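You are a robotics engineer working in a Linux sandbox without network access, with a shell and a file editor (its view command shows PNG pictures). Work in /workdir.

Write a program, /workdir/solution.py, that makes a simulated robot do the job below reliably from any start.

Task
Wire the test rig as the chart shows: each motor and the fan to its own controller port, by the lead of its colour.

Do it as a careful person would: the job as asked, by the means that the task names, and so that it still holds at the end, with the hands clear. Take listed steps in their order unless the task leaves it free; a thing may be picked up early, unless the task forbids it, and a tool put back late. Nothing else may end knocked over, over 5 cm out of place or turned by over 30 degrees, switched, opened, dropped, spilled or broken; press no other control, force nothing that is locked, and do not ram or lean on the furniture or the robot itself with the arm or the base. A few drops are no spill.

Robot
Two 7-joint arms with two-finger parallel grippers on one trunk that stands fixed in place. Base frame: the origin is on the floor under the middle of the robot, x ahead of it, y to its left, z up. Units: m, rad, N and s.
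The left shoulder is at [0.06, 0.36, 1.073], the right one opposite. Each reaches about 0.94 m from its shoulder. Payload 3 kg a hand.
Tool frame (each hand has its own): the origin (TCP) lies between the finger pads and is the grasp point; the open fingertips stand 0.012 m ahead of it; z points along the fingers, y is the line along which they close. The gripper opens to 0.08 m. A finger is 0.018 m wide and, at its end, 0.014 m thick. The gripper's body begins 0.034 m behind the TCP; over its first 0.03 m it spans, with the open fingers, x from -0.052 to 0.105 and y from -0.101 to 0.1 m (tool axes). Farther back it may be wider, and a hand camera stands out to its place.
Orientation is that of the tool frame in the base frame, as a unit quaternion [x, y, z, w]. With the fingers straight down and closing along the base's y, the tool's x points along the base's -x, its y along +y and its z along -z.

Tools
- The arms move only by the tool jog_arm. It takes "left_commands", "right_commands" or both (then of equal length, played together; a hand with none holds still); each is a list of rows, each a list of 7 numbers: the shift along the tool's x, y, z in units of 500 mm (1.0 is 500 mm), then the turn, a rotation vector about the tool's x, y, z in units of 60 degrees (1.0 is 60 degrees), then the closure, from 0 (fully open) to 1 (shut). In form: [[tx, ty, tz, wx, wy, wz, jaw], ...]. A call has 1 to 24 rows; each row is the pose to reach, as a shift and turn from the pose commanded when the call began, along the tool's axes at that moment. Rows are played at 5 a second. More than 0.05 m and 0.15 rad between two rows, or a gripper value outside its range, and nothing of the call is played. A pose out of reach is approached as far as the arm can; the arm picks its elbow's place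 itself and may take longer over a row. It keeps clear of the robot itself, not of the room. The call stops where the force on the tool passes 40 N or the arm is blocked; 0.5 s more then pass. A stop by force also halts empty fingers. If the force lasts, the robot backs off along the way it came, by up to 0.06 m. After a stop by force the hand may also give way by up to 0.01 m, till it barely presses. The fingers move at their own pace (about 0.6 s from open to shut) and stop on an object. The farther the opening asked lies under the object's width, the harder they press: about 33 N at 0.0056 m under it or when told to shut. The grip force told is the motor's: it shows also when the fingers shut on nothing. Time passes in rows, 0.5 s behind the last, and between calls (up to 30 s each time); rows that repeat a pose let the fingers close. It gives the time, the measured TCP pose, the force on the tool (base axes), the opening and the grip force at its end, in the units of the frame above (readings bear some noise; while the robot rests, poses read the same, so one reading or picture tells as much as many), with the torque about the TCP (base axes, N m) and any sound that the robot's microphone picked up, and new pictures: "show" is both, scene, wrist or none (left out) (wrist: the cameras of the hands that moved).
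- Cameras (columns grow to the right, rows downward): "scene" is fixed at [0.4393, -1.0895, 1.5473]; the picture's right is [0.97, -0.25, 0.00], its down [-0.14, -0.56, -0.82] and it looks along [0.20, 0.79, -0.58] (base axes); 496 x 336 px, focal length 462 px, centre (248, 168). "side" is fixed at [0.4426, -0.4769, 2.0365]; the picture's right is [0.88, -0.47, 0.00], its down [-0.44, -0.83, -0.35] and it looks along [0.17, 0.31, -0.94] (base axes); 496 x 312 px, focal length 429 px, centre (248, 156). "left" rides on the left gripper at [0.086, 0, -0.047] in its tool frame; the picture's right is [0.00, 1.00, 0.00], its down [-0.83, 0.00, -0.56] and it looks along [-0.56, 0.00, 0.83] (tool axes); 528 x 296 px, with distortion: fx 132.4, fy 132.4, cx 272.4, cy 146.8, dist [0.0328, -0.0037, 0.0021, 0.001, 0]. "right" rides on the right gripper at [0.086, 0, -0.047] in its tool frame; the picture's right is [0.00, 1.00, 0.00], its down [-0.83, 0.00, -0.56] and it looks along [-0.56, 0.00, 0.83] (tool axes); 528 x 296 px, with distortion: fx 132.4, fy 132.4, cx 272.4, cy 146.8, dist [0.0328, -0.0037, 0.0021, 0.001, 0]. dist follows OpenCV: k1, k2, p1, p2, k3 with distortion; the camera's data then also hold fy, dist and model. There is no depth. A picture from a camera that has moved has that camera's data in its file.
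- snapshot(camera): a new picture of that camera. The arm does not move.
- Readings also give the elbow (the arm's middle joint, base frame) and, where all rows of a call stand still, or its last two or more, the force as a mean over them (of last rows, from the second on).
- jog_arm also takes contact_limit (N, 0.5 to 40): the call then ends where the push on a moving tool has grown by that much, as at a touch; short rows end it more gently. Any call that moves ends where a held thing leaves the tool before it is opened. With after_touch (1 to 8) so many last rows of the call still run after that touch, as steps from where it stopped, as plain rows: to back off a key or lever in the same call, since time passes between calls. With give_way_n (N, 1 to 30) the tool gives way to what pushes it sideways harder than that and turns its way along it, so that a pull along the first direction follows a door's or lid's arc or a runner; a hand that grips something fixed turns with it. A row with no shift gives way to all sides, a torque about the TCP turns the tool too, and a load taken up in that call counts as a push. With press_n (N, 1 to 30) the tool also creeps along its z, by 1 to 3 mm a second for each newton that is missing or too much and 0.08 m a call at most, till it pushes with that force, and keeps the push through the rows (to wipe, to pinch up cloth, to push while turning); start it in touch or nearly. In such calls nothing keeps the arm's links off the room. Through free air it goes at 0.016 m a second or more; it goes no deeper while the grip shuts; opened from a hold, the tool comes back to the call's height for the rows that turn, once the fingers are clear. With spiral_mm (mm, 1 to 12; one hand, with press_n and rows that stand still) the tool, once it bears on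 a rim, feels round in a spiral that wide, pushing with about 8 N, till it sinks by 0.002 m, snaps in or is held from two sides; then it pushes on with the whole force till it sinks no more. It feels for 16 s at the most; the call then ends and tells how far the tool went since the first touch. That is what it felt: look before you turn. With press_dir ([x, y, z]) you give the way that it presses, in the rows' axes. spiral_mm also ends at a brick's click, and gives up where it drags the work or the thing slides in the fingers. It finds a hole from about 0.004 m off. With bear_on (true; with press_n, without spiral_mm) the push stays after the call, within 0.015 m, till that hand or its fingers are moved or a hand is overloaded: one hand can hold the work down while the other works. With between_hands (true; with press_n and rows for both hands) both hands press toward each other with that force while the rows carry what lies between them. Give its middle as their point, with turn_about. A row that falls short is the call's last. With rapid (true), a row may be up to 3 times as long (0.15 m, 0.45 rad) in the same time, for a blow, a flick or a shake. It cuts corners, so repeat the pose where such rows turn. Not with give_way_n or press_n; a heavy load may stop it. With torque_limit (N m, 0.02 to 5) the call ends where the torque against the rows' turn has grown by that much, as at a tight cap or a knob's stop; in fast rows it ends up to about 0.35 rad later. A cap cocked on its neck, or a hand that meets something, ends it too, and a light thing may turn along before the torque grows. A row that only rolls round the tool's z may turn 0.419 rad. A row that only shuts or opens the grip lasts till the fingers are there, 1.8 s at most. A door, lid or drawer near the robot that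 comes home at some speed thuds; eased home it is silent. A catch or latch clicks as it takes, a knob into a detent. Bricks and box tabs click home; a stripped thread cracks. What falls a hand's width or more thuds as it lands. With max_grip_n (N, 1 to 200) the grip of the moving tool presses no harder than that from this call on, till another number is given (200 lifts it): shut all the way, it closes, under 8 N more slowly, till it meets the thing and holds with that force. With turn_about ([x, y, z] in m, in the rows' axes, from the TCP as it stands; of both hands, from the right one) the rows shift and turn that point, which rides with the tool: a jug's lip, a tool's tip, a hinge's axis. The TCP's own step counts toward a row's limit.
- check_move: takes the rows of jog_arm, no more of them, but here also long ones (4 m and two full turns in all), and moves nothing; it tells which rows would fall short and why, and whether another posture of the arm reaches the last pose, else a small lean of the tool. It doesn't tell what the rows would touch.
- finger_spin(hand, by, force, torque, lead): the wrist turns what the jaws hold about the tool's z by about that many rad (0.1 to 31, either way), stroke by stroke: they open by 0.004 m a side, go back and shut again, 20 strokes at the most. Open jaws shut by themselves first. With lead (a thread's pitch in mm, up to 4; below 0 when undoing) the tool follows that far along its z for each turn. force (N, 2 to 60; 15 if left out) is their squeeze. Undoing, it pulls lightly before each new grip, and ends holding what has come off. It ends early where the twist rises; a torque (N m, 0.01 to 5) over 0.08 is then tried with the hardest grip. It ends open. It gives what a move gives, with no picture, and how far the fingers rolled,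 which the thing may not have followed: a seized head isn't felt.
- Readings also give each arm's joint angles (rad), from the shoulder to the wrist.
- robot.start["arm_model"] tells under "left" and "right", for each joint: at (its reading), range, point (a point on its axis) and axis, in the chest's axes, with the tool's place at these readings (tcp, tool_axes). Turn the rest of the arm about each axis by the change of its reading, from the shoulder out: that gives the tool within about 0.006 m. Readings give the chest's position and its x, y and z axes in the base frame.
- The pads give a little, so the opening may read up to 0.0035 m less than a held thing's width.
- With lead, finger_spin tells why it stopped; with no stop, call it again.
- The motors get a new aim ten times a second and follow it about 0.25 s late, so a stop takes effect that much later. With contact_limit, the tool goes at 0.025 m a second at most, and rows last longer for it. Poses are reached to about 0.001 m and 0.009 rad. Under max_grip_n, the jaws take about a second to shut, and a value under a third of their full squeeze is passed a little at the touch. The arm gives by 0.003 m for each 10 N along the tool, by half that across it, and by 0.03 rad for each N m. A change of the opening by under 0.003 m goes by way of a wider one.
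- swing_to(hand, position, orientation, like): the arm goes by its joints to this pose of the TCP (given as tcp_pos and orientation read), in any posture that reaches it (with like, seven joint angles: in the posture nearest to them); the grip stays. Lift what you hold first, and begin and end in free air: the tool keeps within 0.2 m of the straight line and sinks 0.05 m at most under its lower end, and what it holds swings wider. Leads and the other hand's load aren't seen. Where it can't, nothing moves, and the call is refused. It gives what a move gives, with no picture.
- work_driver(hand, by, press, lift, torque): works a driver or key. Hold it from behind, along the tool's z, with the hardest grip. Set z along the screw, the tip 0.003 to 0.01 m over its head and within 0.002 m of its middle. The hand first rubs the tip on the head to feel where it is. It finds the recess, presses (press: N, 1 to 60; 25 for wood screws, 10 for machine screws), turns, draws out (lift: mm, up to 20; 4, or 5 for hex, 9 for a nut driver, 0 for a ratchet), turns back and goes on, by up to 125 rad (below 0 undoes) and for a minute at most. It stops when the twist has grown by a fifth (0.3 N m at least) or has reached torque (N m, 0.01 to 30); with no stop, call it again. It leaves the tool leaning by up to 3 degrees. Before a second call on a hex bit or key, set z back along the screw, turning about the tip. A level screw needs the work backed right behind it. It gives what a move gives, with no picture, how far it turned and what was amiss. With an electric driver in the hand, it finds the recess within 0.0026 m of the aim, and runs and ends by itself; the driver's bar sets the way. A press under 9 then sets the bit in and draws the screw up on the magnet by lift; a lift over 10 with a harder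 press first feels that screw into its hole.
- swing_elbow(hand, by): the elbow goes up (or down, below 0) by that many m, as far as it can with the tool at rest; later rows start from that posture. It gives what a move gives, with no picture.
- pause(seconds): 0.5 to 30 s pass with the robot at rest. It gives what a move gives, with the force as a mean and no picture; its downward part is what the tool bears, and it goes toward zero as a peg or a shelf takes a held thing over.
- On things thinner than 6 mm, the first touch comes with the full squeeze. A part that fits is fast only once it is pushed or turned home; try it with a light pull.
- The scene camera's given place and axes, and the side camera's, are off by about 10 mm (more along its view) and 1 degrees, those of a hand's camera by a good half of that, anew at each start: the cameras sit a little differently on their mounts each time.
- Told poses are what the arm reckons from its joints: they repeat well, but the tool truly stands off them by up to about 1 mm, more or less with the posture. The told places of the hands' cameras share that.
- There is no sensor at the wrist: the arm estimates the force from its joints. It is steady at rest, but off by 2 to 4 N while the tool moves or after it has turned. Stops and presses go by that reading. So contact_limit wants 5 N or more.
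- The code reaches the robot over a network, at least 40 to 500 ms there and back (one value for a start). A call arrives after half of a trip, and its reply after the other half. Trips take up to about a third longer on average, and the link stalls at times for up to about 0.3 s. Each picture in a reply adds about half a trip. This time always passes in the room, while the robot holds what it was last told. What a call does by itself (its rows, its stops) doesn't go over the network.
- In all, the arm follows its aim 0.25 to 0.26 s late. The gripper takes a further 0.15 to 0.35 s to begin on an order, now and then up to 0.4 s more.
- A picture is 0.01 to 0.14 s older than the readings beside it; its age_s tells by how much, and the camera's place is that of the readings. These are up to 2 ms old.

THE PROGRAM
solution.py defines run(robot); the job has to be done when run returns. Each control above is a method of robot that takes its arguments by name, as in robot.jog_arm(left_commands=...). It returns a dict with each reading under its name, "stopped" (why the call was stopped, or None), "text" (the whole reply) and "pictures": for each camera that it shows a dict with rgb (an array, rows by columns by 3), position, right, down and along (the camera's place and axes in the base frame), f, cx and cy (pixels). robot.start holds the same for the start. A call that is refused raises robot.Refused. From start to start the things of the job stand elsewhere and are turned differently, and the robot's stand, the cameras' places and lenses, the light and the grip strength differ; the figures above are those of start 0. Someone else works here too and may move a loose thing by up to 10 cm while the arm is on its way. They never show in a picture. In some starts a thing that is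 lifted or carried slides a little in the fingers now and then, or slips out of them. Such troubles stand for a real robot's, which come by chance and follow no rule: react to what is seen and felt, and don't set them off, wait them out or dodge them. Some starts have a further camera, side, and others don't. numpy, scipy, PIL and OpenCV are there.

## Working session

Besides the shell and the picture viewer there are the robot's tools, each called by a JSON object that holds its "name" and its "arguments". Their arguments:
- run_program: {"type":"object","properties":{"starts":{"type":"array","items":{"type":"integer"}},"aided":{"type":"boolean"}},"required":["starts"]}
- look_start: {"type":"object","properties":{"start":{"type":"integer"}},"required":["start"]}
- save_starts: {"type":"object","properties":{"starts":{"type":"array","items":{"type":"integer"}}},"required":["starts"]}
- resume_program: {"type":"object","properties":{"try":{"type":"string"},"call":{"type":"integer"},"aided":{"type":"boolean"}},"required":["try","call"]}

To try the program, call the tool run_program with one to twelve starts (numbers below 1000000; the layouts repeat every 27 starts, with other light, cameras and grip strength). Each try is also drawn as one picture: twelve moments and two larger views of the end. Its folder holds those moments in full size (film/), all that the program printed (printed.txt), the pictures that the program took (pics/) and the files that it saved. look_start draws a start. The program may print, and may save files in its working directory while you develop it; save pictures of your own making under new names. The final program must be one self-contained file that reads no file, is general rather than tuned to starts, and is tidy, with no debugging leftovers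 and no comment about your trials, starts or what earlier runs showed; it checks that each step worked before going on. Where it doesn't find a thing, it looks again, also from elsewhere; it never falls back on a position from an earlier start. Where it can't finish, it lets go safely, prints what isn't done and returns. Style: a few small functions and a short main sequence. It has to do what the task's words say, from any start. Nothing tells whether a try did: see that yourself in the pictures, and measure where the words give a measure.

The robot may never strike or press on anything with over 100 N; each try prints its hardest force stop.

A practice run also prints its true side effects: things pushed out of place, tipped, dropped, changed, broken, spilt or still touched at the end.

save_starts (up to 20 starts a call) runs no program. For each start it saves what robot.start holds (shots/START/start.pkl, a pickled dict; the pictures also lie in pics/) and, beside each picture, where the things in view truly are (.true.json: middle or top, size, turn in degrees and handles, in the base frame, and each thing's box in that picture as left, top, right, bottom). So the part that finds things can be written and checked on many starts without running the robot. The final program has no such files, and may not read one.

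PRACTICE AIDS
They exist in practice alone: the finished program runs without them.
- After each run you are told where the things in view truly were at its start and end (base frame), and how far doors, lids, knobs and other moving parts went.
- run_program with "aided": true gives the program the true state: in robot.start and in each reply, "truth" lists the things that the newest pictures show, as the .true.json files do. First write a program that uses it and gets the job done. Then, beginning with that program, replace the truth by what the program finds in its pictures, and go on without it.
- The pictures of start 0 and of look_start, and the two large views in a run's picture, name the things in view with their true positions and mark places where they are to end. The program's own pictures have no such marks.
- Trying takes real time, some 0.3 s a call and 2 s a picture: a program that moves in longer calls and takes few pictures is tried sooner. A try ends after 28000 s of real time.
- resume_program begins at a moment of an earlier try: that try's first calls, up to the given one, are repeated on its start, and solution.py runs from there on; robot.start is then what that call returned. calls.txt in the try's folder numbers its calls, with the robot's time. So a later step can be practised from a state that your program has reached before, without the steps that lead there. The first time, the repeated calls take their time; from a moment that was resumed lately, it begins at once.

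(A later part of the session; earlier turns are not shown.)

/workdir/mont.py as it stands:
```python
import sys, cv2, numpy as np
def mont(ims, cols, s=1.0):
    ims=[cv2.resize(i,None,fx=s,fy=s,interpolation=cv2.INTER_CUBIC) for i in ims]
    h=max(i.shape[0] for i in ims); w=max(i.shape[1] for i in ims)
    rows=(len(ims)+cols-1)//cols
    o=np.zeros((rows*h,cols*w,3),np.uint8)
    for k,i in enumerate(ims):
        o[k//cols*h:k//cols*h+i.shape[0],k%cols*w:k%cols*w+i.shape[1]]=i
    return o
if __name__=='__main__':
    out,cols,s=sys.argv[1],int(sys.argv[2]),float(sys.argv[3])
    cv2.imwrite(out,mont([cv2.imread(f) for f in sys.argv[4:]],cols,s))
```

```bash
cd /workdir; grep left runs/004_start8/printed.txt | sed 's/err.*None//' ; python mont.py v/a.png 3 1.2 runs/004_start8/pics/0{07,09,11}_left.png runs/004_start13/pics/0{07,09,13}_left.png runs/004_start10/pics/0{07,09,14}_left.png  runs/004_start10/pics/0{18,20,23}_right.png
```

```text
left t 7.3 to [0.55 0.42 1.  ]  [0.19, -0.192, -0.328, 2.606, -0.019, 0.372, -3.264]
left t 11.3 to [0.66 0.1  0.93]  [0.545, 0.38, -0.169, 2.103, -0.644, 0.229, -2.14]
left t 13.2 to [0.7  0.18 0.8 ]  [0.492, 0.717, -0.309, 2.0, -0.684, -0.079, -2.135]
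left t 14.8 to [0.72 0.1  0.8 ]  [0.545, 0.787, -0.234, 1.826, -0.641, 0.068, -2.091]
left t 16.5 to [0.7  0.02 0.8 ]  [0.681, 0.824, -0.241, 1.742, -0.606, 0.175, -2.012]
left t 18.3 to [0.68 0.   0.8 ]  [1.203, 1.028, -0.813, 1.827, -0.658, -0.14, -1.557]
left t 20.1 to [0.68 0.14 0.8 ]  [1.18, 1.105, -0.991, 2.056, -0.621, -0.487, -1.625]
left t 22.5 to [0.7  0.22 0.8 ]  [0.213, 0.89, -0.298, 1.649, -1.681, -0.572, -1.895]
left t 24.6 to [0.7 0.1 0.8]  [0.387, 0.935, -0.264, 1.489, -1.847, -0.461, -1.534]
left t 27.1 to [0.7  0.02 0.8 ]  [0.82, 1.171, -0.562, 1.021, -2.869, -0.574, 0.572]
left t 28.2 to [0.72 0.1  0.83]  [0.82, 1.171, -0.562, 1.021, -2.869, -0.574, 0.571]
left t 29.9 to [0.72 0.1  0.83]  [0.36, 0.986, -0.161, 1.175, -2.513, -0.531, -0.084]
left t 30.9 to [0.73 0.1  0.85]  [0.346, 1.016, -0.105, 1.091, -2.683, -0.572, 0.052]
left t 33.6 to [0.55 0.42 1.  ]  [0.12, 0.309, -0.202, 1.915, -2.859, -0.569, -0.258][ WARN:0@0.023] global loadsave.cpp:275 findDecoder imread_('runs/004_start13/pics/007_left.png'): can't open/read file: check file path/integrity
[ WARN:0@0.033] global loadsave.cpp:275 findDecoder imread_('runs/004_start10/pics/007_left.png'): can't open/read file: check file path/integrity
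[ WARN:0@0.043] global loadsave.cpp:275 findDecoder imread_('runs/004_start10/pics/018_right.png'): can't open/read file: check file path/integrity
[ WARN:0@0.043] global loadsave.cpp:275 findDecoder imread_('runs/004_start10/pics/020_right.png'): can't open/read file: check file path/integrity
Traceback (most recent call last):
  File "/workdir/mont.py", line 12, in <module>
    cv2.imwrite(out,mont([cv2.imread(f) for f in sys.argv[4:]],cols,s))
                    ~~~~^^^^^^^^^^^^^^^^^^^^^^^^^^^^^^^^^^^^^^^^^^^^^^
  File "/workdir/mont.py", line 3, in mont
    ims=[cv2.resize(i,None,fx=s,fy=s,interpolation=cv2.INTER_CUBIC) for i in ims]
         ~~~~~~~~~~^^^^^^^^^^^^^^^^^^^^^^^^^^^^^^^^^^^^^^^^^^^^^^^^
cv2.error: OpenCV(4.12.0) /io/opencv/modules/imgproc/src/resize.cpp:4208: error: (-215:Assertion failed) !ssize.empty() in function 'resize'
```

View /workdir/v/a.png

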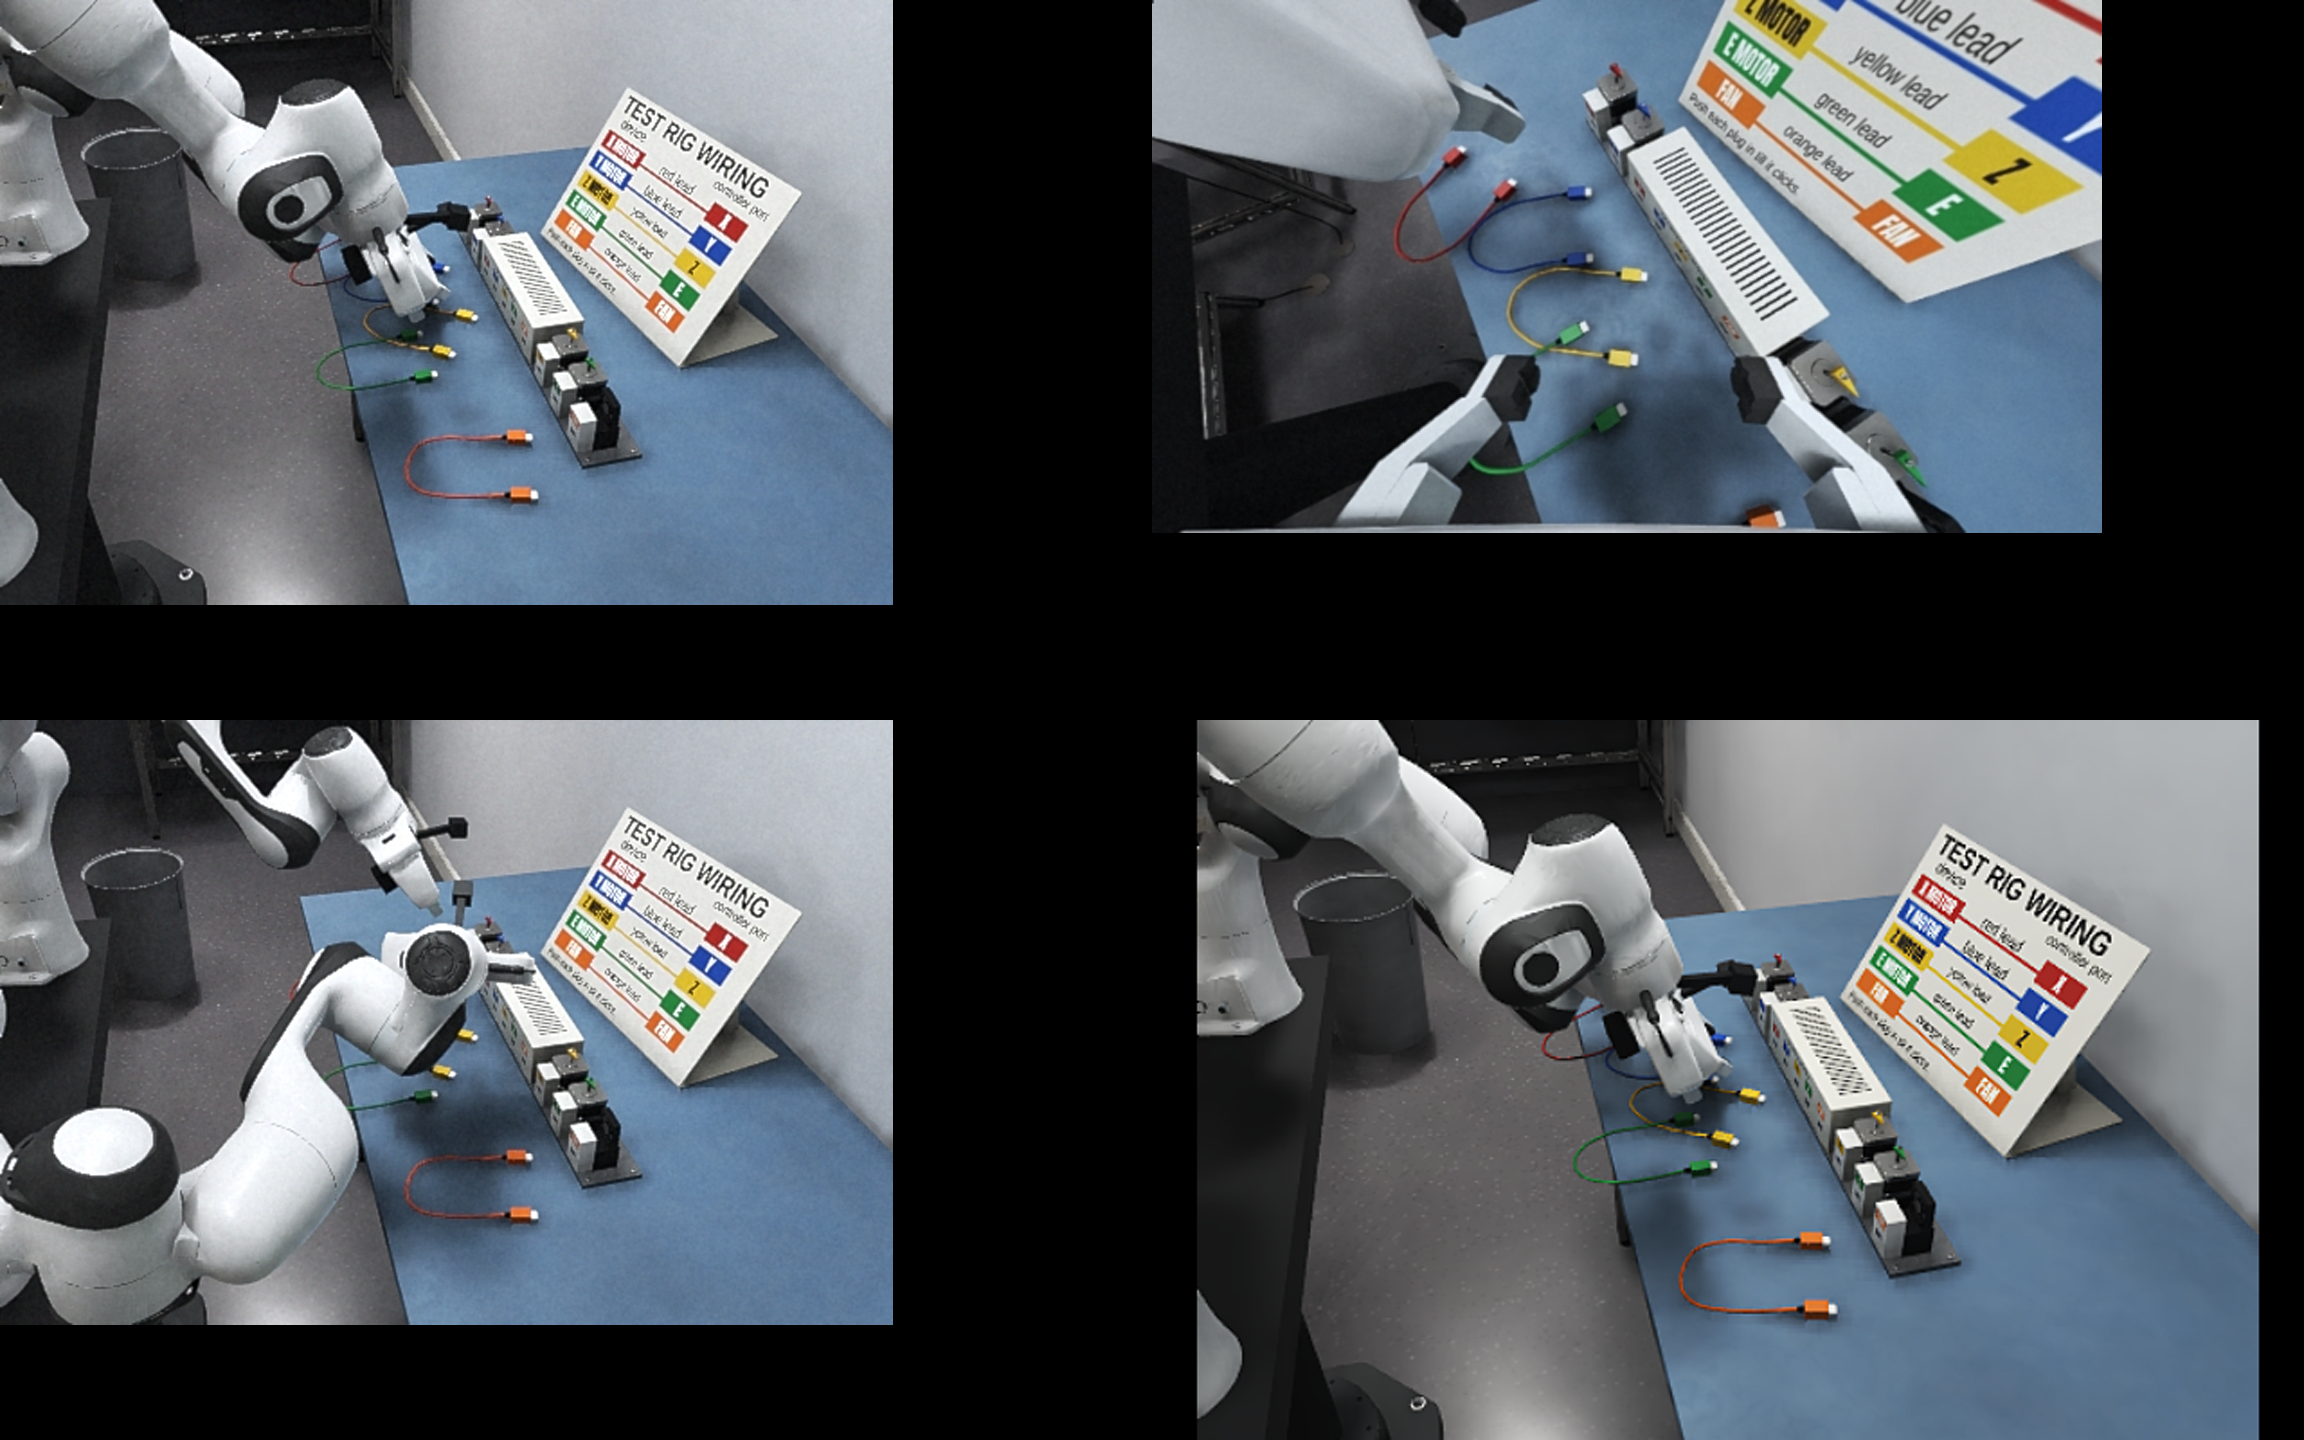

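```bash
cd /workdir; ls runs/004_start10/pics/*.png | xargs -n1 basename | tr '\n' ' '; python - <<'E'
import pickle,cv2
from mont import mont
ims=[]
for s,ks in ((8,(8,10,12)),(13,(8,10,14)),(10,(8,10,15,19,21,24))):
    L=pickle.load(open(f'runs/004_start{s}/log.pkl','rb'))
    print(s,[''.join(k[0] for k in d['pictures']) for d in L])
    ims+=[list(L[k]['pictures'].values())[0]['rgb'][...,::-1] for k in ks]
cv2.imwrite('v/a.png',mont(ims,3,1.0))
E
```

```text
000_left.png 000_right.png 000_scene.png 000_side.png 006_left.png 008_left.png 009_left.png 010_left.png 011_left.png 013_left.png 014_left.png 015_left.png 017_left.png 018_left.png 019_left.png 020_left.png 023_right.png 025_right.png 026_right.png 027_right.png 029_right.png 030_right.png 031_right.png 033_right.png 034_right.png 035_right.png 037_right.png 038_right.png 8 ['srls', 'srls', '', '', '', '', 'l', 'l', 'l', 'l', 'l', 'l', 'l', 'l', 'l', 'l', 'l', 'l', '', 'r', 'r', 'r', 'r', 'r', 'r', 'r', 'r', 'r', 'r', 'r', 'r', '']
13 ['srls', 'srls', '', '', '', '', 'l', 'l', 'l', 'l', 'l', 'l', 'l', 'l', 'l', 'l', 'l', 'l', '', 'r', 'r', 'r', 'r', 'r', 'r', 'r', 'r', 'r', 'r', 'r', 'r', '']
10 ['srls', 'srls', '', '', '', '', 'l', 'l', 'l', 'l', 'l', 'l', 'l', 'l', 'l', 'l', 'l', 'l', '', 'r', 'r', 'r', 'r', 'r', 'r', 'r', 'r', 'r', 'r', 'r', 'r', '']
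```

View /workdir/v/a.png

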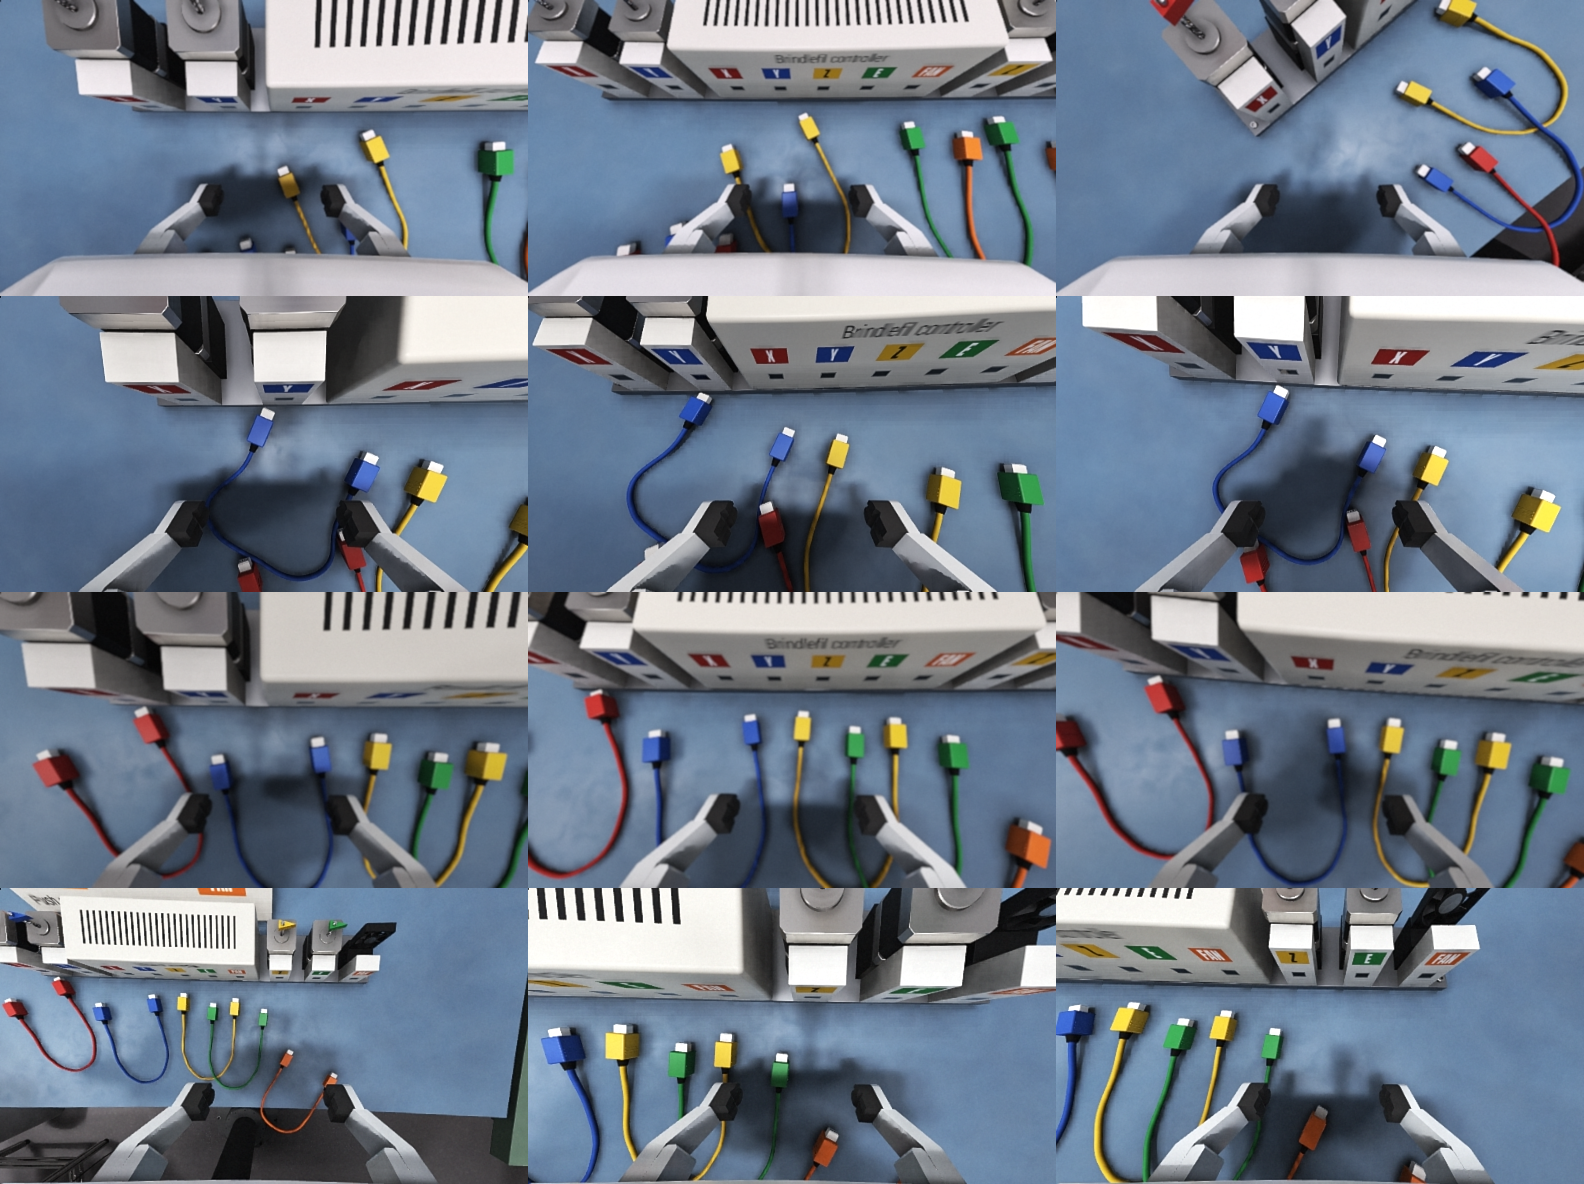

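```bash
cd /workdir; cat > ba0.py <<'E'
import pickle,cv2,numpy as np
from scipy.spatial.transform import Rotation as Rot
from scipy.optimize import least_squares
from mont import mont
np.set_printoptions(precision=2,suppress=True,linewidth=200)
HUE=dict(red=(350,10),orange=(12,30),yellow=(38,60),green=(115,160),blue=(217,240))
def masks(rgb):
    hsv=cv2.cvtColor(cv2.GaussianBlur(rgb.astype(np.float32)/255,(0,0),.6),cv2.COLOR_RGB2HSV)
    h,s,v=hsv[...,0],hsv[...,1],hsv[...,2]
    return {c:(((h-a)%360<(b-a)%360)&(s>(.55 if c=='blue' else .4))&(v>.15)).astype(np.uint8) for c,(a,b) in HUE.items()}
def proj(pic,m,P):
    R=np.array([pic['right'],pic['down'],pic['along']]).T
    c=pic['position']+R@m[:3];R=R@Rot.from_rotvec(m[3:6]).as_matrix()
    q=(P-c)@R;x=q[...,0]/q[...,2];y=q[...,1]/q[...,2];r=x*x+y*y;k1,k2,p1,p2,_=pic['dist']
    r=np.minimum(r,8)
    g=1+k1*r+k2*r*r;f=pic['f']*(1+(m[6] if len(m)>6 else 0))
    return np.stack([f*(x*g+2*p1*x*y+p2*(r+2*x*x))+pic['cx'],f*(y*g+p1*(r+2*y*y)+2*p2*x*y)+pic['cy']],-1)
def load(s,h,run='004'):
    L=pickle.load(open(f'runs/{run}_start{s}/log.pkl','rb'))
    return [dict(d['pictures'][h],reply=d) for d in L[1:] if h in d['pictures']],[t for t in L[0]['truth'] if 'plug' in t['name']]
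def boot(s,h):
    V,T=load(s,h);m=np.zeros(6);B=[]
    for v in V:
        b={}
        for c,k in masks(v['rgb']).items():
            ks=5 if v['position'][2]>.95 else 9
            n,_,st,ce=cv2.connectedComponentsWithStats(cv2.morphologyEx(k,cv2.MORPH_OPEN,cv2.getStructuringElement(cv2.MORPH_ELLIPSE,(ks,ks))));b[c]=ce[1:]
        B.append(b)
    P=np.array([t['centre'] for t in T]);a=np.radians([t['yaw']+90 for t in T]);P=P-0.000*np.c_[np.cos(a),np.sin(a),0*a]
    for gate in (25,12,6,4):
        O=[]
        for v,b in zip(V,B):
            for t,p,u in zip(T,P,proj(v,m,P)):
                c=b[t['name'].split()[0]]
                if len(c):
                    d=np.linalg.norm(c-u,axis=1)
                    if d.min()<gate:O.append((v,p,c[d.argmin()]))
        r=least_squares(lambda m:np.concatenate([proj(v,m,p)-u for v,p,u in O]),m,loss='soft_l1',x_scale=.01);m=r.x
    print(s,h,m[:3]*1000,np.degrees(m[3:]),len(O),np.std(r.fun))
    return V,T,m
def rect(v,m,x,ys,zs):
    Y,Z=np.meshgrid(ys,zs);u=proj(v,m,np.stack([Y*0+x,Y,Z],-1)).astype(np.float32)
    return cv2.remap(v['rgb'],u[...,0],u[...,1],cv2.INTER_CUBIC)
if __name__=='__main__':
    C={(s,h):boot(s,h) for s in (0,8,10,13) for h in ('left','right')}
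    pickle.dump({k:v[2] for k,v in C.items()},open('boot.pkl','wb'))
    ys=np.arange(.3,-.4,-.0005);zs=np.arange(.84,.735,-.0005)
    for k,(V,T,m) in C.items():
        sc=[]
        xs=np.arange(.79,.84,.001)
        for x in xs:
            Ms=np.array([np.array(list(masks(rect(v,m,x,ys[::2],np.arange(.8,.765,-.001))).values())) for v in V[2:]]).astype(float).sum(0)
            sc.append((Ms**2).sum()/Ms.sum())
        print(k,xs[np.argmax(sc)])
        if k==(13,'left'): x13=xs[np.argmax(sc)]
    cv2.imwrite('v/a.png',mont([rect(C[13,h][0][i],C[13,h][2],x13,ys,zs)[...,::-1] for h in ('left','right') for i in (5,6)],1))
E
python ba0.py
```

```text
0 left [ 2.58 -1.91 -0.57] [0.13 0.07 0.82] 73 0.9787360410280375
0 right [ 4.92 -3.29  0.91] [ 0.08 -0.29 -0.15] 86 1.0782215549236038
8 left [ 0.81  2.56 -7.8 ] [-0.04 -0.46 -0.06] 79 0.6831338459714918
8 right [ 3.4  -1.1  -2.24] [-0.28 -0.17 -0.27] 96 0.7369649414240442
10 left [ 2.29 -3.77  7.78] [-0.62 -0.09 -0.54] 94 1.060943679133627
10 right [ 1.58 -0.01  2.41] [ 0.25 -0.01 -1.11] 84 0.9437437683026865
13 left [ 1.71 -0.63 17.73] [-0.14 -0.53  0.64] 82 1.0021560762736248
13 right [-1.17  1.63  0.95] [-0.2  -0.1   0.01] 88 0.7332578214562471
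(0, 'left') 0.8250000000000001
(0, 'right') 0.8250000000000001
(8, 'left') 0.8240000000000001
(8, 'right') 0.8250000000000001
(10, 'left') 0.8260000000000001
(10, 'right') 0.8270000000000001
(13, 'left') 0.8300000000000001
(13, 'right') 0.8280000000000001/workdir/ba0.py:53: RuntimeWarning: invalid value encountered in scalar divide
  sc.append((Ms**2).sum()/Ms.sum())
```

View /workdir/v/a.png

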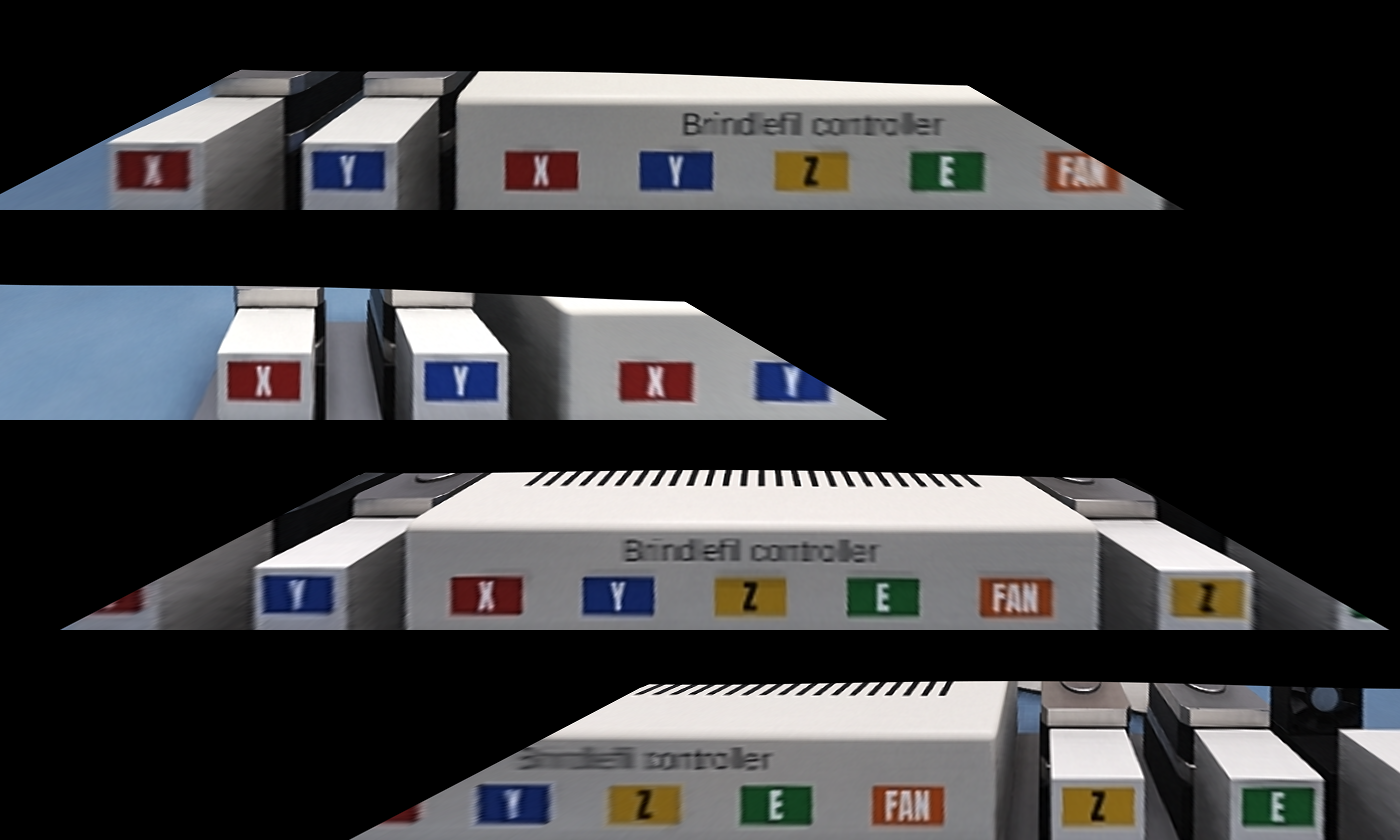

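```bash
cd /workdir; cat > ba1.py <<'E'
from ba0 import *
Bm=pickle.load(open('boot.pkl','rb'))
ys=np.arange(.3,-.4,-.0005);zs=np.arange(.83,.735,-.0005)
X={}
for k,m in Bm.items():
    V,T=load(*k);sc=[];xs=np.arange(.78,.82,.001)
    for x in xs:
        Ms=np.array([np.array(list(masks(rect(v,m,x,ys[::2],np.arange(.8,.765,-.001))).values())) for v in V[2:]]).astype(float).sum(0)
        sc.append((Ms**2).sum()/(1+Ms.sum()))
    X[k]=xs[np.argmax(sc)];print(k,X[k])
cv2.imwrite('v/a.png',mont([rect(load(13,h)[0][i],Bm[13,h],X[13,h],ys,zs)[...,::-1] for h in ('left','right') for i in (5,6)],1))
pickle.dump(X,open('X.pkl','wb'))
E
python ba1.py
```

```text
(0, 'left') 0.796
(0, 'right') 0.796
(8, 'left') 0.795
(8, 'right') 0.795
(10, 'left') 0.795
(10, 'right') 0.795
(13, 'left') 0.795
(13, 'right') 0.796
```

View /workdir/v/a.png

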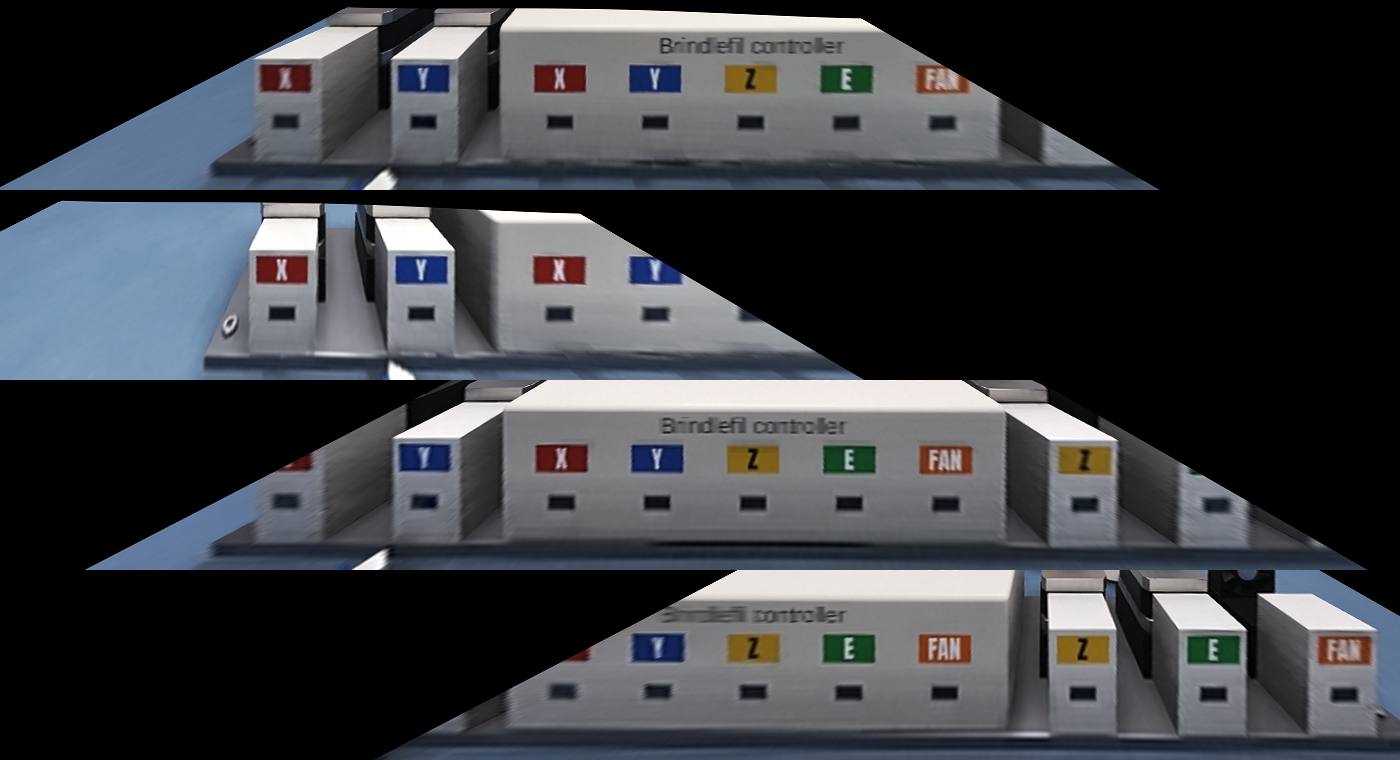

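```bash
cd /workdir; mkdir -p src; cat > src/00_head.py <<'E'
"""Wire the test rig: each lead goes from the device to the controller port of its colour."""
import cv2
import numpy as np
from scipy.optimize import least_squares
from scipy.spatial.transform import Rotation

# Hue ranges (degrees) of the leads and of the labels over their sockets.
HUES = {"red": (340, 9), "blue": (216, 250), "yellow": (36, 66),
        "green": (105, 170), "orange": (10, 33)}

BENCH_Z = 0.74                      # nominal height of the bench top; the survey refines it
SOCKET_RISE = 0.029                 # middle of a socket over the bench
LABEL_RISE = 0.0215                 # middle of a label over its socket
SOCKET_SIZE = (0.013, 0.007)
LABEL_SIZE = (0.026, 0.014)
UP = np.array([0.0, 0.0, 1.0])


class Trouble(Exception):
    """A step did not work."""


# ---------------------------------------------------------------- geometry

class Pose:
    """A rigid placement: position p and rotation matrix R."""

    def __init__(self, p=(0, 0, 0), R=None):
        self.p = np.array(p, float)
        self.R = np.eye(3) if R is None else np.array(R, float)

    def __matmul__(self, other):
        return Pose(self.place(other.p), self.R @ other.R)

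    def place(self, points):
        return np.asarray(points, float) @ self.R.T + self.p

    def local(self, points):
        return (np.asarray(points, float) - self.p) @ self.R

    def inverse(self):
        return Pose(-self.p @ self.R, self.R.T)

    def shifted(self, by):
        return Pose(self.p + by, self.R)

    def nudged(self, step):
        """The pose after a shift (first three) and a turn (last three) in its own axes."""
        return self @ Pose(step[:3], turn(step[3:6]))

    def step_to(self, other):
        return np.r_[self.local(other.p), Rotation.from_matrix(self.R.T @ other.R).as_rotvec()]

    @property
    def yaw(self):
        return np.arctan2(self.R[1, 0], self.R[0, 0])


def turn(vector):
    return cv2.Rodrigues(np.array(vector, float))[0]


E
cat > src/10_view.py <<'E'
# ---------------------------------------------------------------- pictures

class View:
    """A picture with its camera; mount corrects the camera's told place."""

    def __init__(self, picture, mount=np.zeros(6)):
        self.rgb = picture["rgb"].astype(np.float32) / 255
        axes = np.array([picture["right"], picture["down"], picture["along"]]).T
        self.told = Pose(picture["position"], Rotation.from_matrix(axes).as_matrix())
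        self.camera = self.told.nudged(mount)
        self.focal = np.array([picture["f"], picture.get("fy", picture["f"])])
        self.centre = np.array([picture["cx"], picture["cy"]]) - 0.5
        self.dist = np.array(picture.get("dist", np.zeros(5)), float)
        self.hsv = cv2.cvtColor(cv2.GaussianBlur(self.rgb, (0, 0), 0.6), cv2.COLOR_RGB2HSV)

    def project(self, points, camera=None):
        q = (camera or self.camera).local(points)
        depth = np.maximum(q[..., 2], 1e-3)
        x, y = q[..., 0] / depth, q[..., 1] / depth
        k1, k2, p1, p2, k3 = self.dist
        r = np.minimum(x * x + y * y, 6)
        gain = 1 + r * (k1 + r * (k2 + r * k3))
        bent = [x * gain + 2 * p1 * x * y + p2 * (r + 2 * x * x),
                y * gain + 2 * p2 * x * y + p1 * (r + 2 * y * y)]
        return np.stack(bent, -1) * self.focal + self.centre

    def rays(self, pixels):
        scaled = (np.reshape(pixels, (-1, 1, 2)) - self.centre) / self.focal
        flat = cv2.undistortPoints(scaled, np.eye(3), self.dist).reshape(-1, 2)
        return np.c_[flat, np.ones(len(flat))] @ self.camera.R.T

    def at_height(self, pixels, z):
        rays = self.rays(pixels)
        return self.camera.p + rays * ((z - self.camera.p[2]) / np.minimum(rays[:, 2:], -1e-3))

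    def sees(self, points, margin=2):
        pixels = self.project(points)
        size = np.array(self.rgb.shape[1::-1])
        return np.all((pixels > margin) & (pixels < size - 1 - margin), axis=-1)

    def sample(self, image, points):
        """The image's values at a grid of points in the room."""
        pixels = self.project(points).astype(np.float32)
        return cv2.remap(image, pixels[..., 0], pixels[..., 1], cv2.INTER_LINEAR)

    def mask(self, colour):
        hue, saturation, value = cv2.split(self.hsv)
        low, high = HUES[colour]
        vivid = saturation > (0.5 if colour == "blue" else 0.35)
        return (((hue - low) % 360 < (high - low) % 360) & vivid & (value > 0.12)).astype(np.uint8)


E
cat > src/20_rig.py <<'E'
# ---------------------------------------------------------------- the rig

def label_sightings(view):
    """Colour and rough place of each label-sized patch of colour on a light grey ground."""
    grey = (view.hsv[..., 1] < 0.25) & (view.hsv[..., 2] > 0.2)
    for colour in HUES:
        solid = cv2.morphologyEx(view.mask(colour), cv2.MORPH_CLOSE, np.ones((3, 9), np.uint8))
        for outline in cv2.findContours(solid, cv2.RETR_EXTERNAL, cv2.CHAIN_APPROX_NONE)[0]:
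            rim = view.at_height(outline, BENCH_Z + SOCKET_RISE + LABEL_RISE)
            if len(outline) < 20 or not 0.018 < np.ptp(rim[:, 1]) < 0.06:
                continue
            patch = cv2.drawContours(np.zeros_like(solid), [outline], 0, 1, -1)
            ring = cv2.dilate(patch, None, iterations=3) > cv2.dilate(patch, None, iterations=1)
            if grey[ring].mean() > 0.7:
                yield colour, rim.mean(0)


def rough_rig(views):
    """The frame of the row of sockets (x into them) and each one's colour and place along it."""
    seen = [sighting for view in views for sighting in label_sightings(view)]
    if len(seen) < 8:
        raise Trouble("the rig's labels are not in view")
    colours, points = np.array([c for c, _ in seen]), np.array([p for _, p in seen])
    frames = [Pose(p - LABEL_RISE * UP, turn(yaw * UP))
              for p in points for yaw in np.arange(-0.4, 0.41, 0.02)]
    frame = max(frames, key=lambda f: np.exp(-(f.local(points)[:, 0] / 0.008) ** 2).sum())
    depth, along = frame.local(points).T[:2]
    sockets = []
    for colour in HUES:
        places = along[(colours == colour) & (abs(depth) < 0.012)]
        for _ in range(2):
            if len(places):
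                near = max((abs(places - y) < 0.04 for y in places), key=np.sum)
                sockets.append((colour, np.median(places[near])))
                places = places[abs(places - sockets[-1][1]) > 0.06]
    return frame, sockets


def find_rectangle(view, image, frame, middle, size, reach):
    """Pixel of the middle of a bright rectangle on the rig's face, sought within reach of middle."""
    step, border = 0.0005, 0.003
    half = np.array(size) / 2
    across, rise = (np.arange(-n, n + 1) * step for n in np.rint((half + border + reach) / step))
    y, z = np.meshgrid(across, rise)
    grid = frame.place(middle + np.stack([0 * y, y, z], -1))
    cut = round(reach / step)
    inner = np.s_[cut:-cut, cut:-cut]
    if not view.sees(grid[inner]).all():
        return None
    shape = np.clip((half[0] - abs(y)) / 0.002 + 0.5, 0, 1) * np.clip((half[1] - abs(z)) / 0.002 + 0.5, 0, 1)
    match = cv2.matchTemplate(view.sample(image, grid), shape[inner].astype(np.float32), cv2.TM_CCOEFF_NORMED)
    row, column = np.unravel_index(match.argmax(), match.shape)
    if match.max() < 0.55 or not (0 < row < 2 * cut and 0 < column < 2 * cut):
        return None
    weight = np.maximum(match - (match.max() - 0.08), 0)
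    rows, columns = np.indices(match.shape) - cut
    offset = step * np.array([0, (weight * columns).sum(), (weight * rows).sum()]) / weight.sum()
    return view.project(frame.place(middle + offset))


def rig_marks(view, frame, sockets, reach):
    """Rows of (socket number, height over the socket, pixel) for the labels and openings seen."""
    marks = []
    for number, (colour, along) in enumerate(sockets):
        sight = frame.local(view.camera.p) - [0, along, LABEL_RISE]
        if -sight[0] < 0.2 * np.linalg.norm(sight):
            continue
        tint = np.ptp(view.rgb, axis=2) * cv2.dilate(view.mask(colour), None, iterations=2)
        wanted = [(LABEL_RISE, tint, LABEL_SIZE)]
        if reach < 0.006:
            wanted.append((0, -view.rgb.mean(2), SOCKET_SIZE))
        for rise, image, size in wanted:
            pixel = find_rectangle(view, image, frame, np.array([0, along, rise]), size, reach)
            if pixel is not None:
                marks.append([number, rise, *pixel])
    return np.reshape(marks, (-1, 4))


def adjust(views, marks, frame, sockets, mount):
    """Fit the camera's mount, the rig's frame and the sockets' places to the marks of all views."""
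    along = np.array([y for _, y in sockets])
    count = 9 + len(along)

    def unpack(x):
        return x[:6], frame.nudged([x[6], 0, x[7], 0, 0, x[8]]), x[9:count], x[count:].reshape(-1, 6)

    def misfit(x):
        fit_mount, fit_frame, fit_along, jitters = unpack(x)
        parts = [fit_mount / [0.005, 0.005, 0.012, 0.012, 0.012, 0.012], (fit_along - along) / 0.05,
                 [(fit_frame.p[2] - BENCH_Z - SOCKET_RISE) / ZPRIOR],
                 (jitters / JIT).ravel()]
        for view, seen, jitter in zip(views, marks, jitters):
            points = np.c_[np.zeros(len(seen)), fit_along[seen[:, 0].astype(int)], seen[:, 1]]
            error = view.project(fit_frame.place(points), view.told.nudged(fit_mount + jitter)) - seen[:, 2:]
            error = error.ravel() / 0.25
            parts.append(error / (1 + (error / 2) ** 2) ** 0.35)
        return np.concatenate(parts)

    guess = np.r_[mount, 0, 0, 0, along, np.zeros(6 * len(views))]
    result = least_squares(misfit, guess, x_scale=0.001, max_nfev=25)
    DBG['adj'] = result, unpack(result.x)
    mount, frame, along, _ = unpack(result.x)
    return mount, frame, [(colour, y) for (colour, _), y in zip(sockets, along)]


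E
cat > t_rig.py <<'E'
import pickle,time,sys,glob
DBG={};ZPRIOR=.05;JIT=[.0003]*3+[.001]*3
for f in ('00_head','10_view','20_rig'):exec(open(f'src/{f}.py').read())
np.set_printoptions(precision=2,suppress=True,linewidth=200)
NOM=Pose([.0857,0,-.0472],np.array([[0,1,0],[-.8271,0,-.5621],[-.5621,0,.8271]]).T)
CAL={}
for usetcp in (1,0):
 for s in (0,8,10,13):
  L=pickle.load(open(f'runs/004_start{s}/log.pkl','rb'))
  for h in ('left','right'):
    D=[d for d in L[1:] if h in d['pictures']]
    V=[View(d['pictures'][h]) for d in D];t=time.time()
    if usetcp:
        for v,d in zip(V,D): v.told=Pose(d[h+'_tcp_pos'],Rotation.from_quat(d[h+'_orientation']).as_matrix())@NOM
    frame,sockets=rough_rig([V[i] for i in (2,4,5,6)]);mount=np.zeros(6)
    for reach in (.02,.008,.004,.003):
        marks=[rig_marks(v,frame,sockets,reach) for v in V]
        mount,frame,sockets=adjust(V,marks,frame,sockets,mount)
        for v in V:v.camera=v.told.nudged(mount)
    r,u=DBG['adj'];n=sum(map(len,marks))
    print(s,h,mount[:3]*1e3,np.degrees(mount[3:]),frame.p[[0,2]]*1e3,round(np.degrees(frame.yaw),2),n,'rms',round(r.fun[-2*n:].std()*.25,3),'jit',u[3].std(0)*1e3,round(time.time()-t,1))
    if not usetcp:
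      Y=np.sort([frame.place([0,y,0])[1]*1e3 for c,y in sockets]);print('     ',Y[0].round(1),np.diff(Y))
    CAL[s,h]=(mount,frame.p,frame.R,sockets)
pickle.dump(CAL,open('cal.pkl','wb'))
E
python t_rig.py
```

```text
0 left [ 1.69 -0.81 -0.38] [0.39 0.01 0.59] [794.39 768.68] 0.04 92 rms 0.18 jit [0.28 0.12 0.17 0.39 0.57 0.38] 9.7
0 right [ 3.04 -2.55  0.52] [ 0.25 -0.19 -0.26] [794.13 769.06] -0.03 105 rms 0.189 jit [0.31 0.12 0.24 0.31 0.69 0.57] 10.1
8 left [ 1.76  3.74 -7.02] [ 0.32 -0.75  0.  ] [794.41 767.87] -0.08 107 rms 0.169 jit [0.24 0.19 0.19 0.42 0.63 0.38] 10.0
8 right [ 2.22 -0.49 -2.79] [-0.05 -0.09 -0.17] [794.18 770.08] 0.02 106 rms 0.168 jit [0.21 0.14 0.2  0.32 0.55 0.38] 9.8
10 left [ 2.25 -3.43  8.23] [-0.32 -0.25 -0.5 ] [793.81 768.75] 0.02 93 rms 0.198 jit [0.29 0.15 0.14 0.39 0.65 0.43] 9.0
10 right [ 1.62 -0.64  5.34] [ 0.2   0.   -0.94] [794.39 767.21] -0.06 96 rms 0.172 jit [0.29 0.2  0.1  0.49 0.72 0.31] 9.8
13 left [ 1.51 -0.07 18.15] [ 0.16 -0.67  0.57] [793.95 768.59] -0.05 79 rms 0.164 jit [0.29 0.14 0.16 0.36 0.47 0.43] 9.9
13 right [-1.9   2.18  2.38] [ 0.   -0.1  -0.04] [794.06 768.23] -0.05 113 rms 0.165 jit [0.22 0.21 0.19 0.46 0.7  0.41] 11.0
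0 left [ 1.66 -0.79 -1.01] [0.39 0.04 0.62] [794.28 769.37] -0.07 92 rms 0.175 jit [0.3  0.14 0.2  0.44 0.64 0.15] 9.9
      -170.2 [48.31 47.31 47.94 47.69 68.66 69.65]
0 right [ 2.77 -2.95  0.71] [ 0.23 -0.21 -0.31] [794.93 769.09] -0.07 106 rms 0.18 jit [0.24 0.14 0.28 0.26 0.67 0.36] 13.6
      -368.7 [64.37 64.51 68.64 47.86 47.73 47.76 47.52 68.33]
8 left [ 2.17  3.85 -7.45] [ 0.3  -0.78 -0.13] [794.31 768.34] 0.01 108 rms 0.177 jit [0.26 0.19 0.12 0.44 0.62 0.3 ] 11.0
      -188.6 [116.34  47.57  47.8   47.64  68.56  69.65]
8 right [ 2.27 -0.32 -1.66] [ 0.02 -0.09 -0.21] [793.98 769.31] -0.0 106 rms 0.16 jit [0.19 0.13 0.21 0.27 0.56 0.27] 10.6
      -318.7 [64.45 64.63 68.59 47.7  47.66 47.5  47.54 68.12]
10 left [ 2.37 -3.45  8.15] [-0.35 -0.26 -0.45] [794.19 768.69] 0.04 90 rms 0.197 jit [0.27 0.18 0.11 0.46 0.6  0.26] 11.6
      -188.1 [61.02 54.99 47.61 47.75 47.71 68.59 69.45]
10 right [ 1.8  -0.67  4.5 ] [ 0.2  -0.04 -0.83] [795.22 767.88] -0.1 101 rms 0.179 jit [0.27 0.22 0.09 0.6  0.71 0.31] 9.7
      -320.6 [64.57 64.6  68.66 47.71 47.62 47.52 47.41 68.04]
13 left [ 1.46 -0.07 17.62] [ 0.11 -0.64  0.45] [794.36 769.13] 0.02 82 rms 0.157 jit [0.25 0.12 0.19 0.33 0.45 0.25] 10.7
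      -205.3 [83.67 47.67 47.38 47.67 68.63 69.54]
13 right [-1.89  2.02  2.66] [-0.01 -0.07 -0.07] [794.66 768.17] -0.08 114 rms 0.165 jit [0.22 0.23 0.17 0.43 0.66 0.33] 12.1
      -369.2 [64.18 64.42 68.64 47.75 47.63 47.65 47.64 67.96]
```

```bash
cd /workdir; cat > t_rig2.py <<'E'
import pickle,time,sys,glob
DBG={};ZPRIOR=.05;JIT=np.array([.0003]*3+[.001]*3)
for f in ('00_head','10_view','20_rig'):exec(open(f'src/{f}.py').read())
np.set_printoptions(precision=2,suppress=True,linewidth=200)
NOM=Pose([.0857,0,-.0472],np.array([[0,1,0],[-.8271,0,-.5621],[-.5621,0,.8271]]).T)
CAL=pickle.load(open('cal.pkl','rb'))
for usetcp in (0,1):
 for s in (0,8,10,13):
  L=pickle.load(open(f'runs/004_start{s}/log.pkl','rb'))
  for h in ('left','right'):
    mount,p,R,sockets=CAL[s,h];frame=Pose(p,R)
    D=[d for d in L[1:] if h in d['pictures']]
    V=[View(d['pictures'][h],mount) for d in D]
    marks=[rig_marks(v,frame,sockets,.003) for v in V]
    if usetcp:
        for v,d in zip(V,D): v.told=Pose(d[h+'_tcp_pos'],Rotation.from_quat(d[h+'_orientation']).as_matrix())@NOM
    al=np.array([y for _,y in sockets]);c=15+len(al);n=sum(map(len,marks))
    def f(x):
        fr=frame.nudged([x[6],0,x[7],0,0,x[8]]);J=x[c:].reshape(-1,6);o=[(J/JIT).ravel(),(x[15:c]-al)/.05,[x[14]/1e-5]]
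        for v,m,j in zip(V,marks,J):
            lab=m[:,1]>0
            P=np.c_[lab*x[9],x[15:c][m[:,0].astype(int)],m[:,1]+lab*x[10]]
            u=(v.project(fr.place(P),v.told.nudged(x[:6]+j))-v.centre)*(1+x[11])+v.centre+x[12:14]*1000
            e=(u-m[:,2:]).ravel()/.15;o.append(e/(1+(e/2)**2)**.35)
        return np.concatenate(o)
    r=least_squares(f,np.r_[mount,np.zeros(9),al,np.zeros(6*len(V))],x_scale=.001,max_nfev=10);x=r.x
    print(s,h,x[:3]*1e3,(p[[0,2]]+x[6:8])*1e3,'lab',x[9:11]*1e3,'f,c',x[11:14]*1e3,'rms',round(r.fun[-2*n:].std()*.15,3),x[c:].reshape(-1,6).std(0)*1e3,np.sort(np.diff(np.sort(x[15:c])))[:3]*1e3)
E
python t_rig2.py
```

```text
Traceback (most recent call last):
  File "/workdir/t_rig2.py", line 2, in <module>
    DBG={};ZPRIOR=.05;JIT=np.array([.0003]*3+[.001]*3)
                          ^^
NameError: name 'np' is not defined
```

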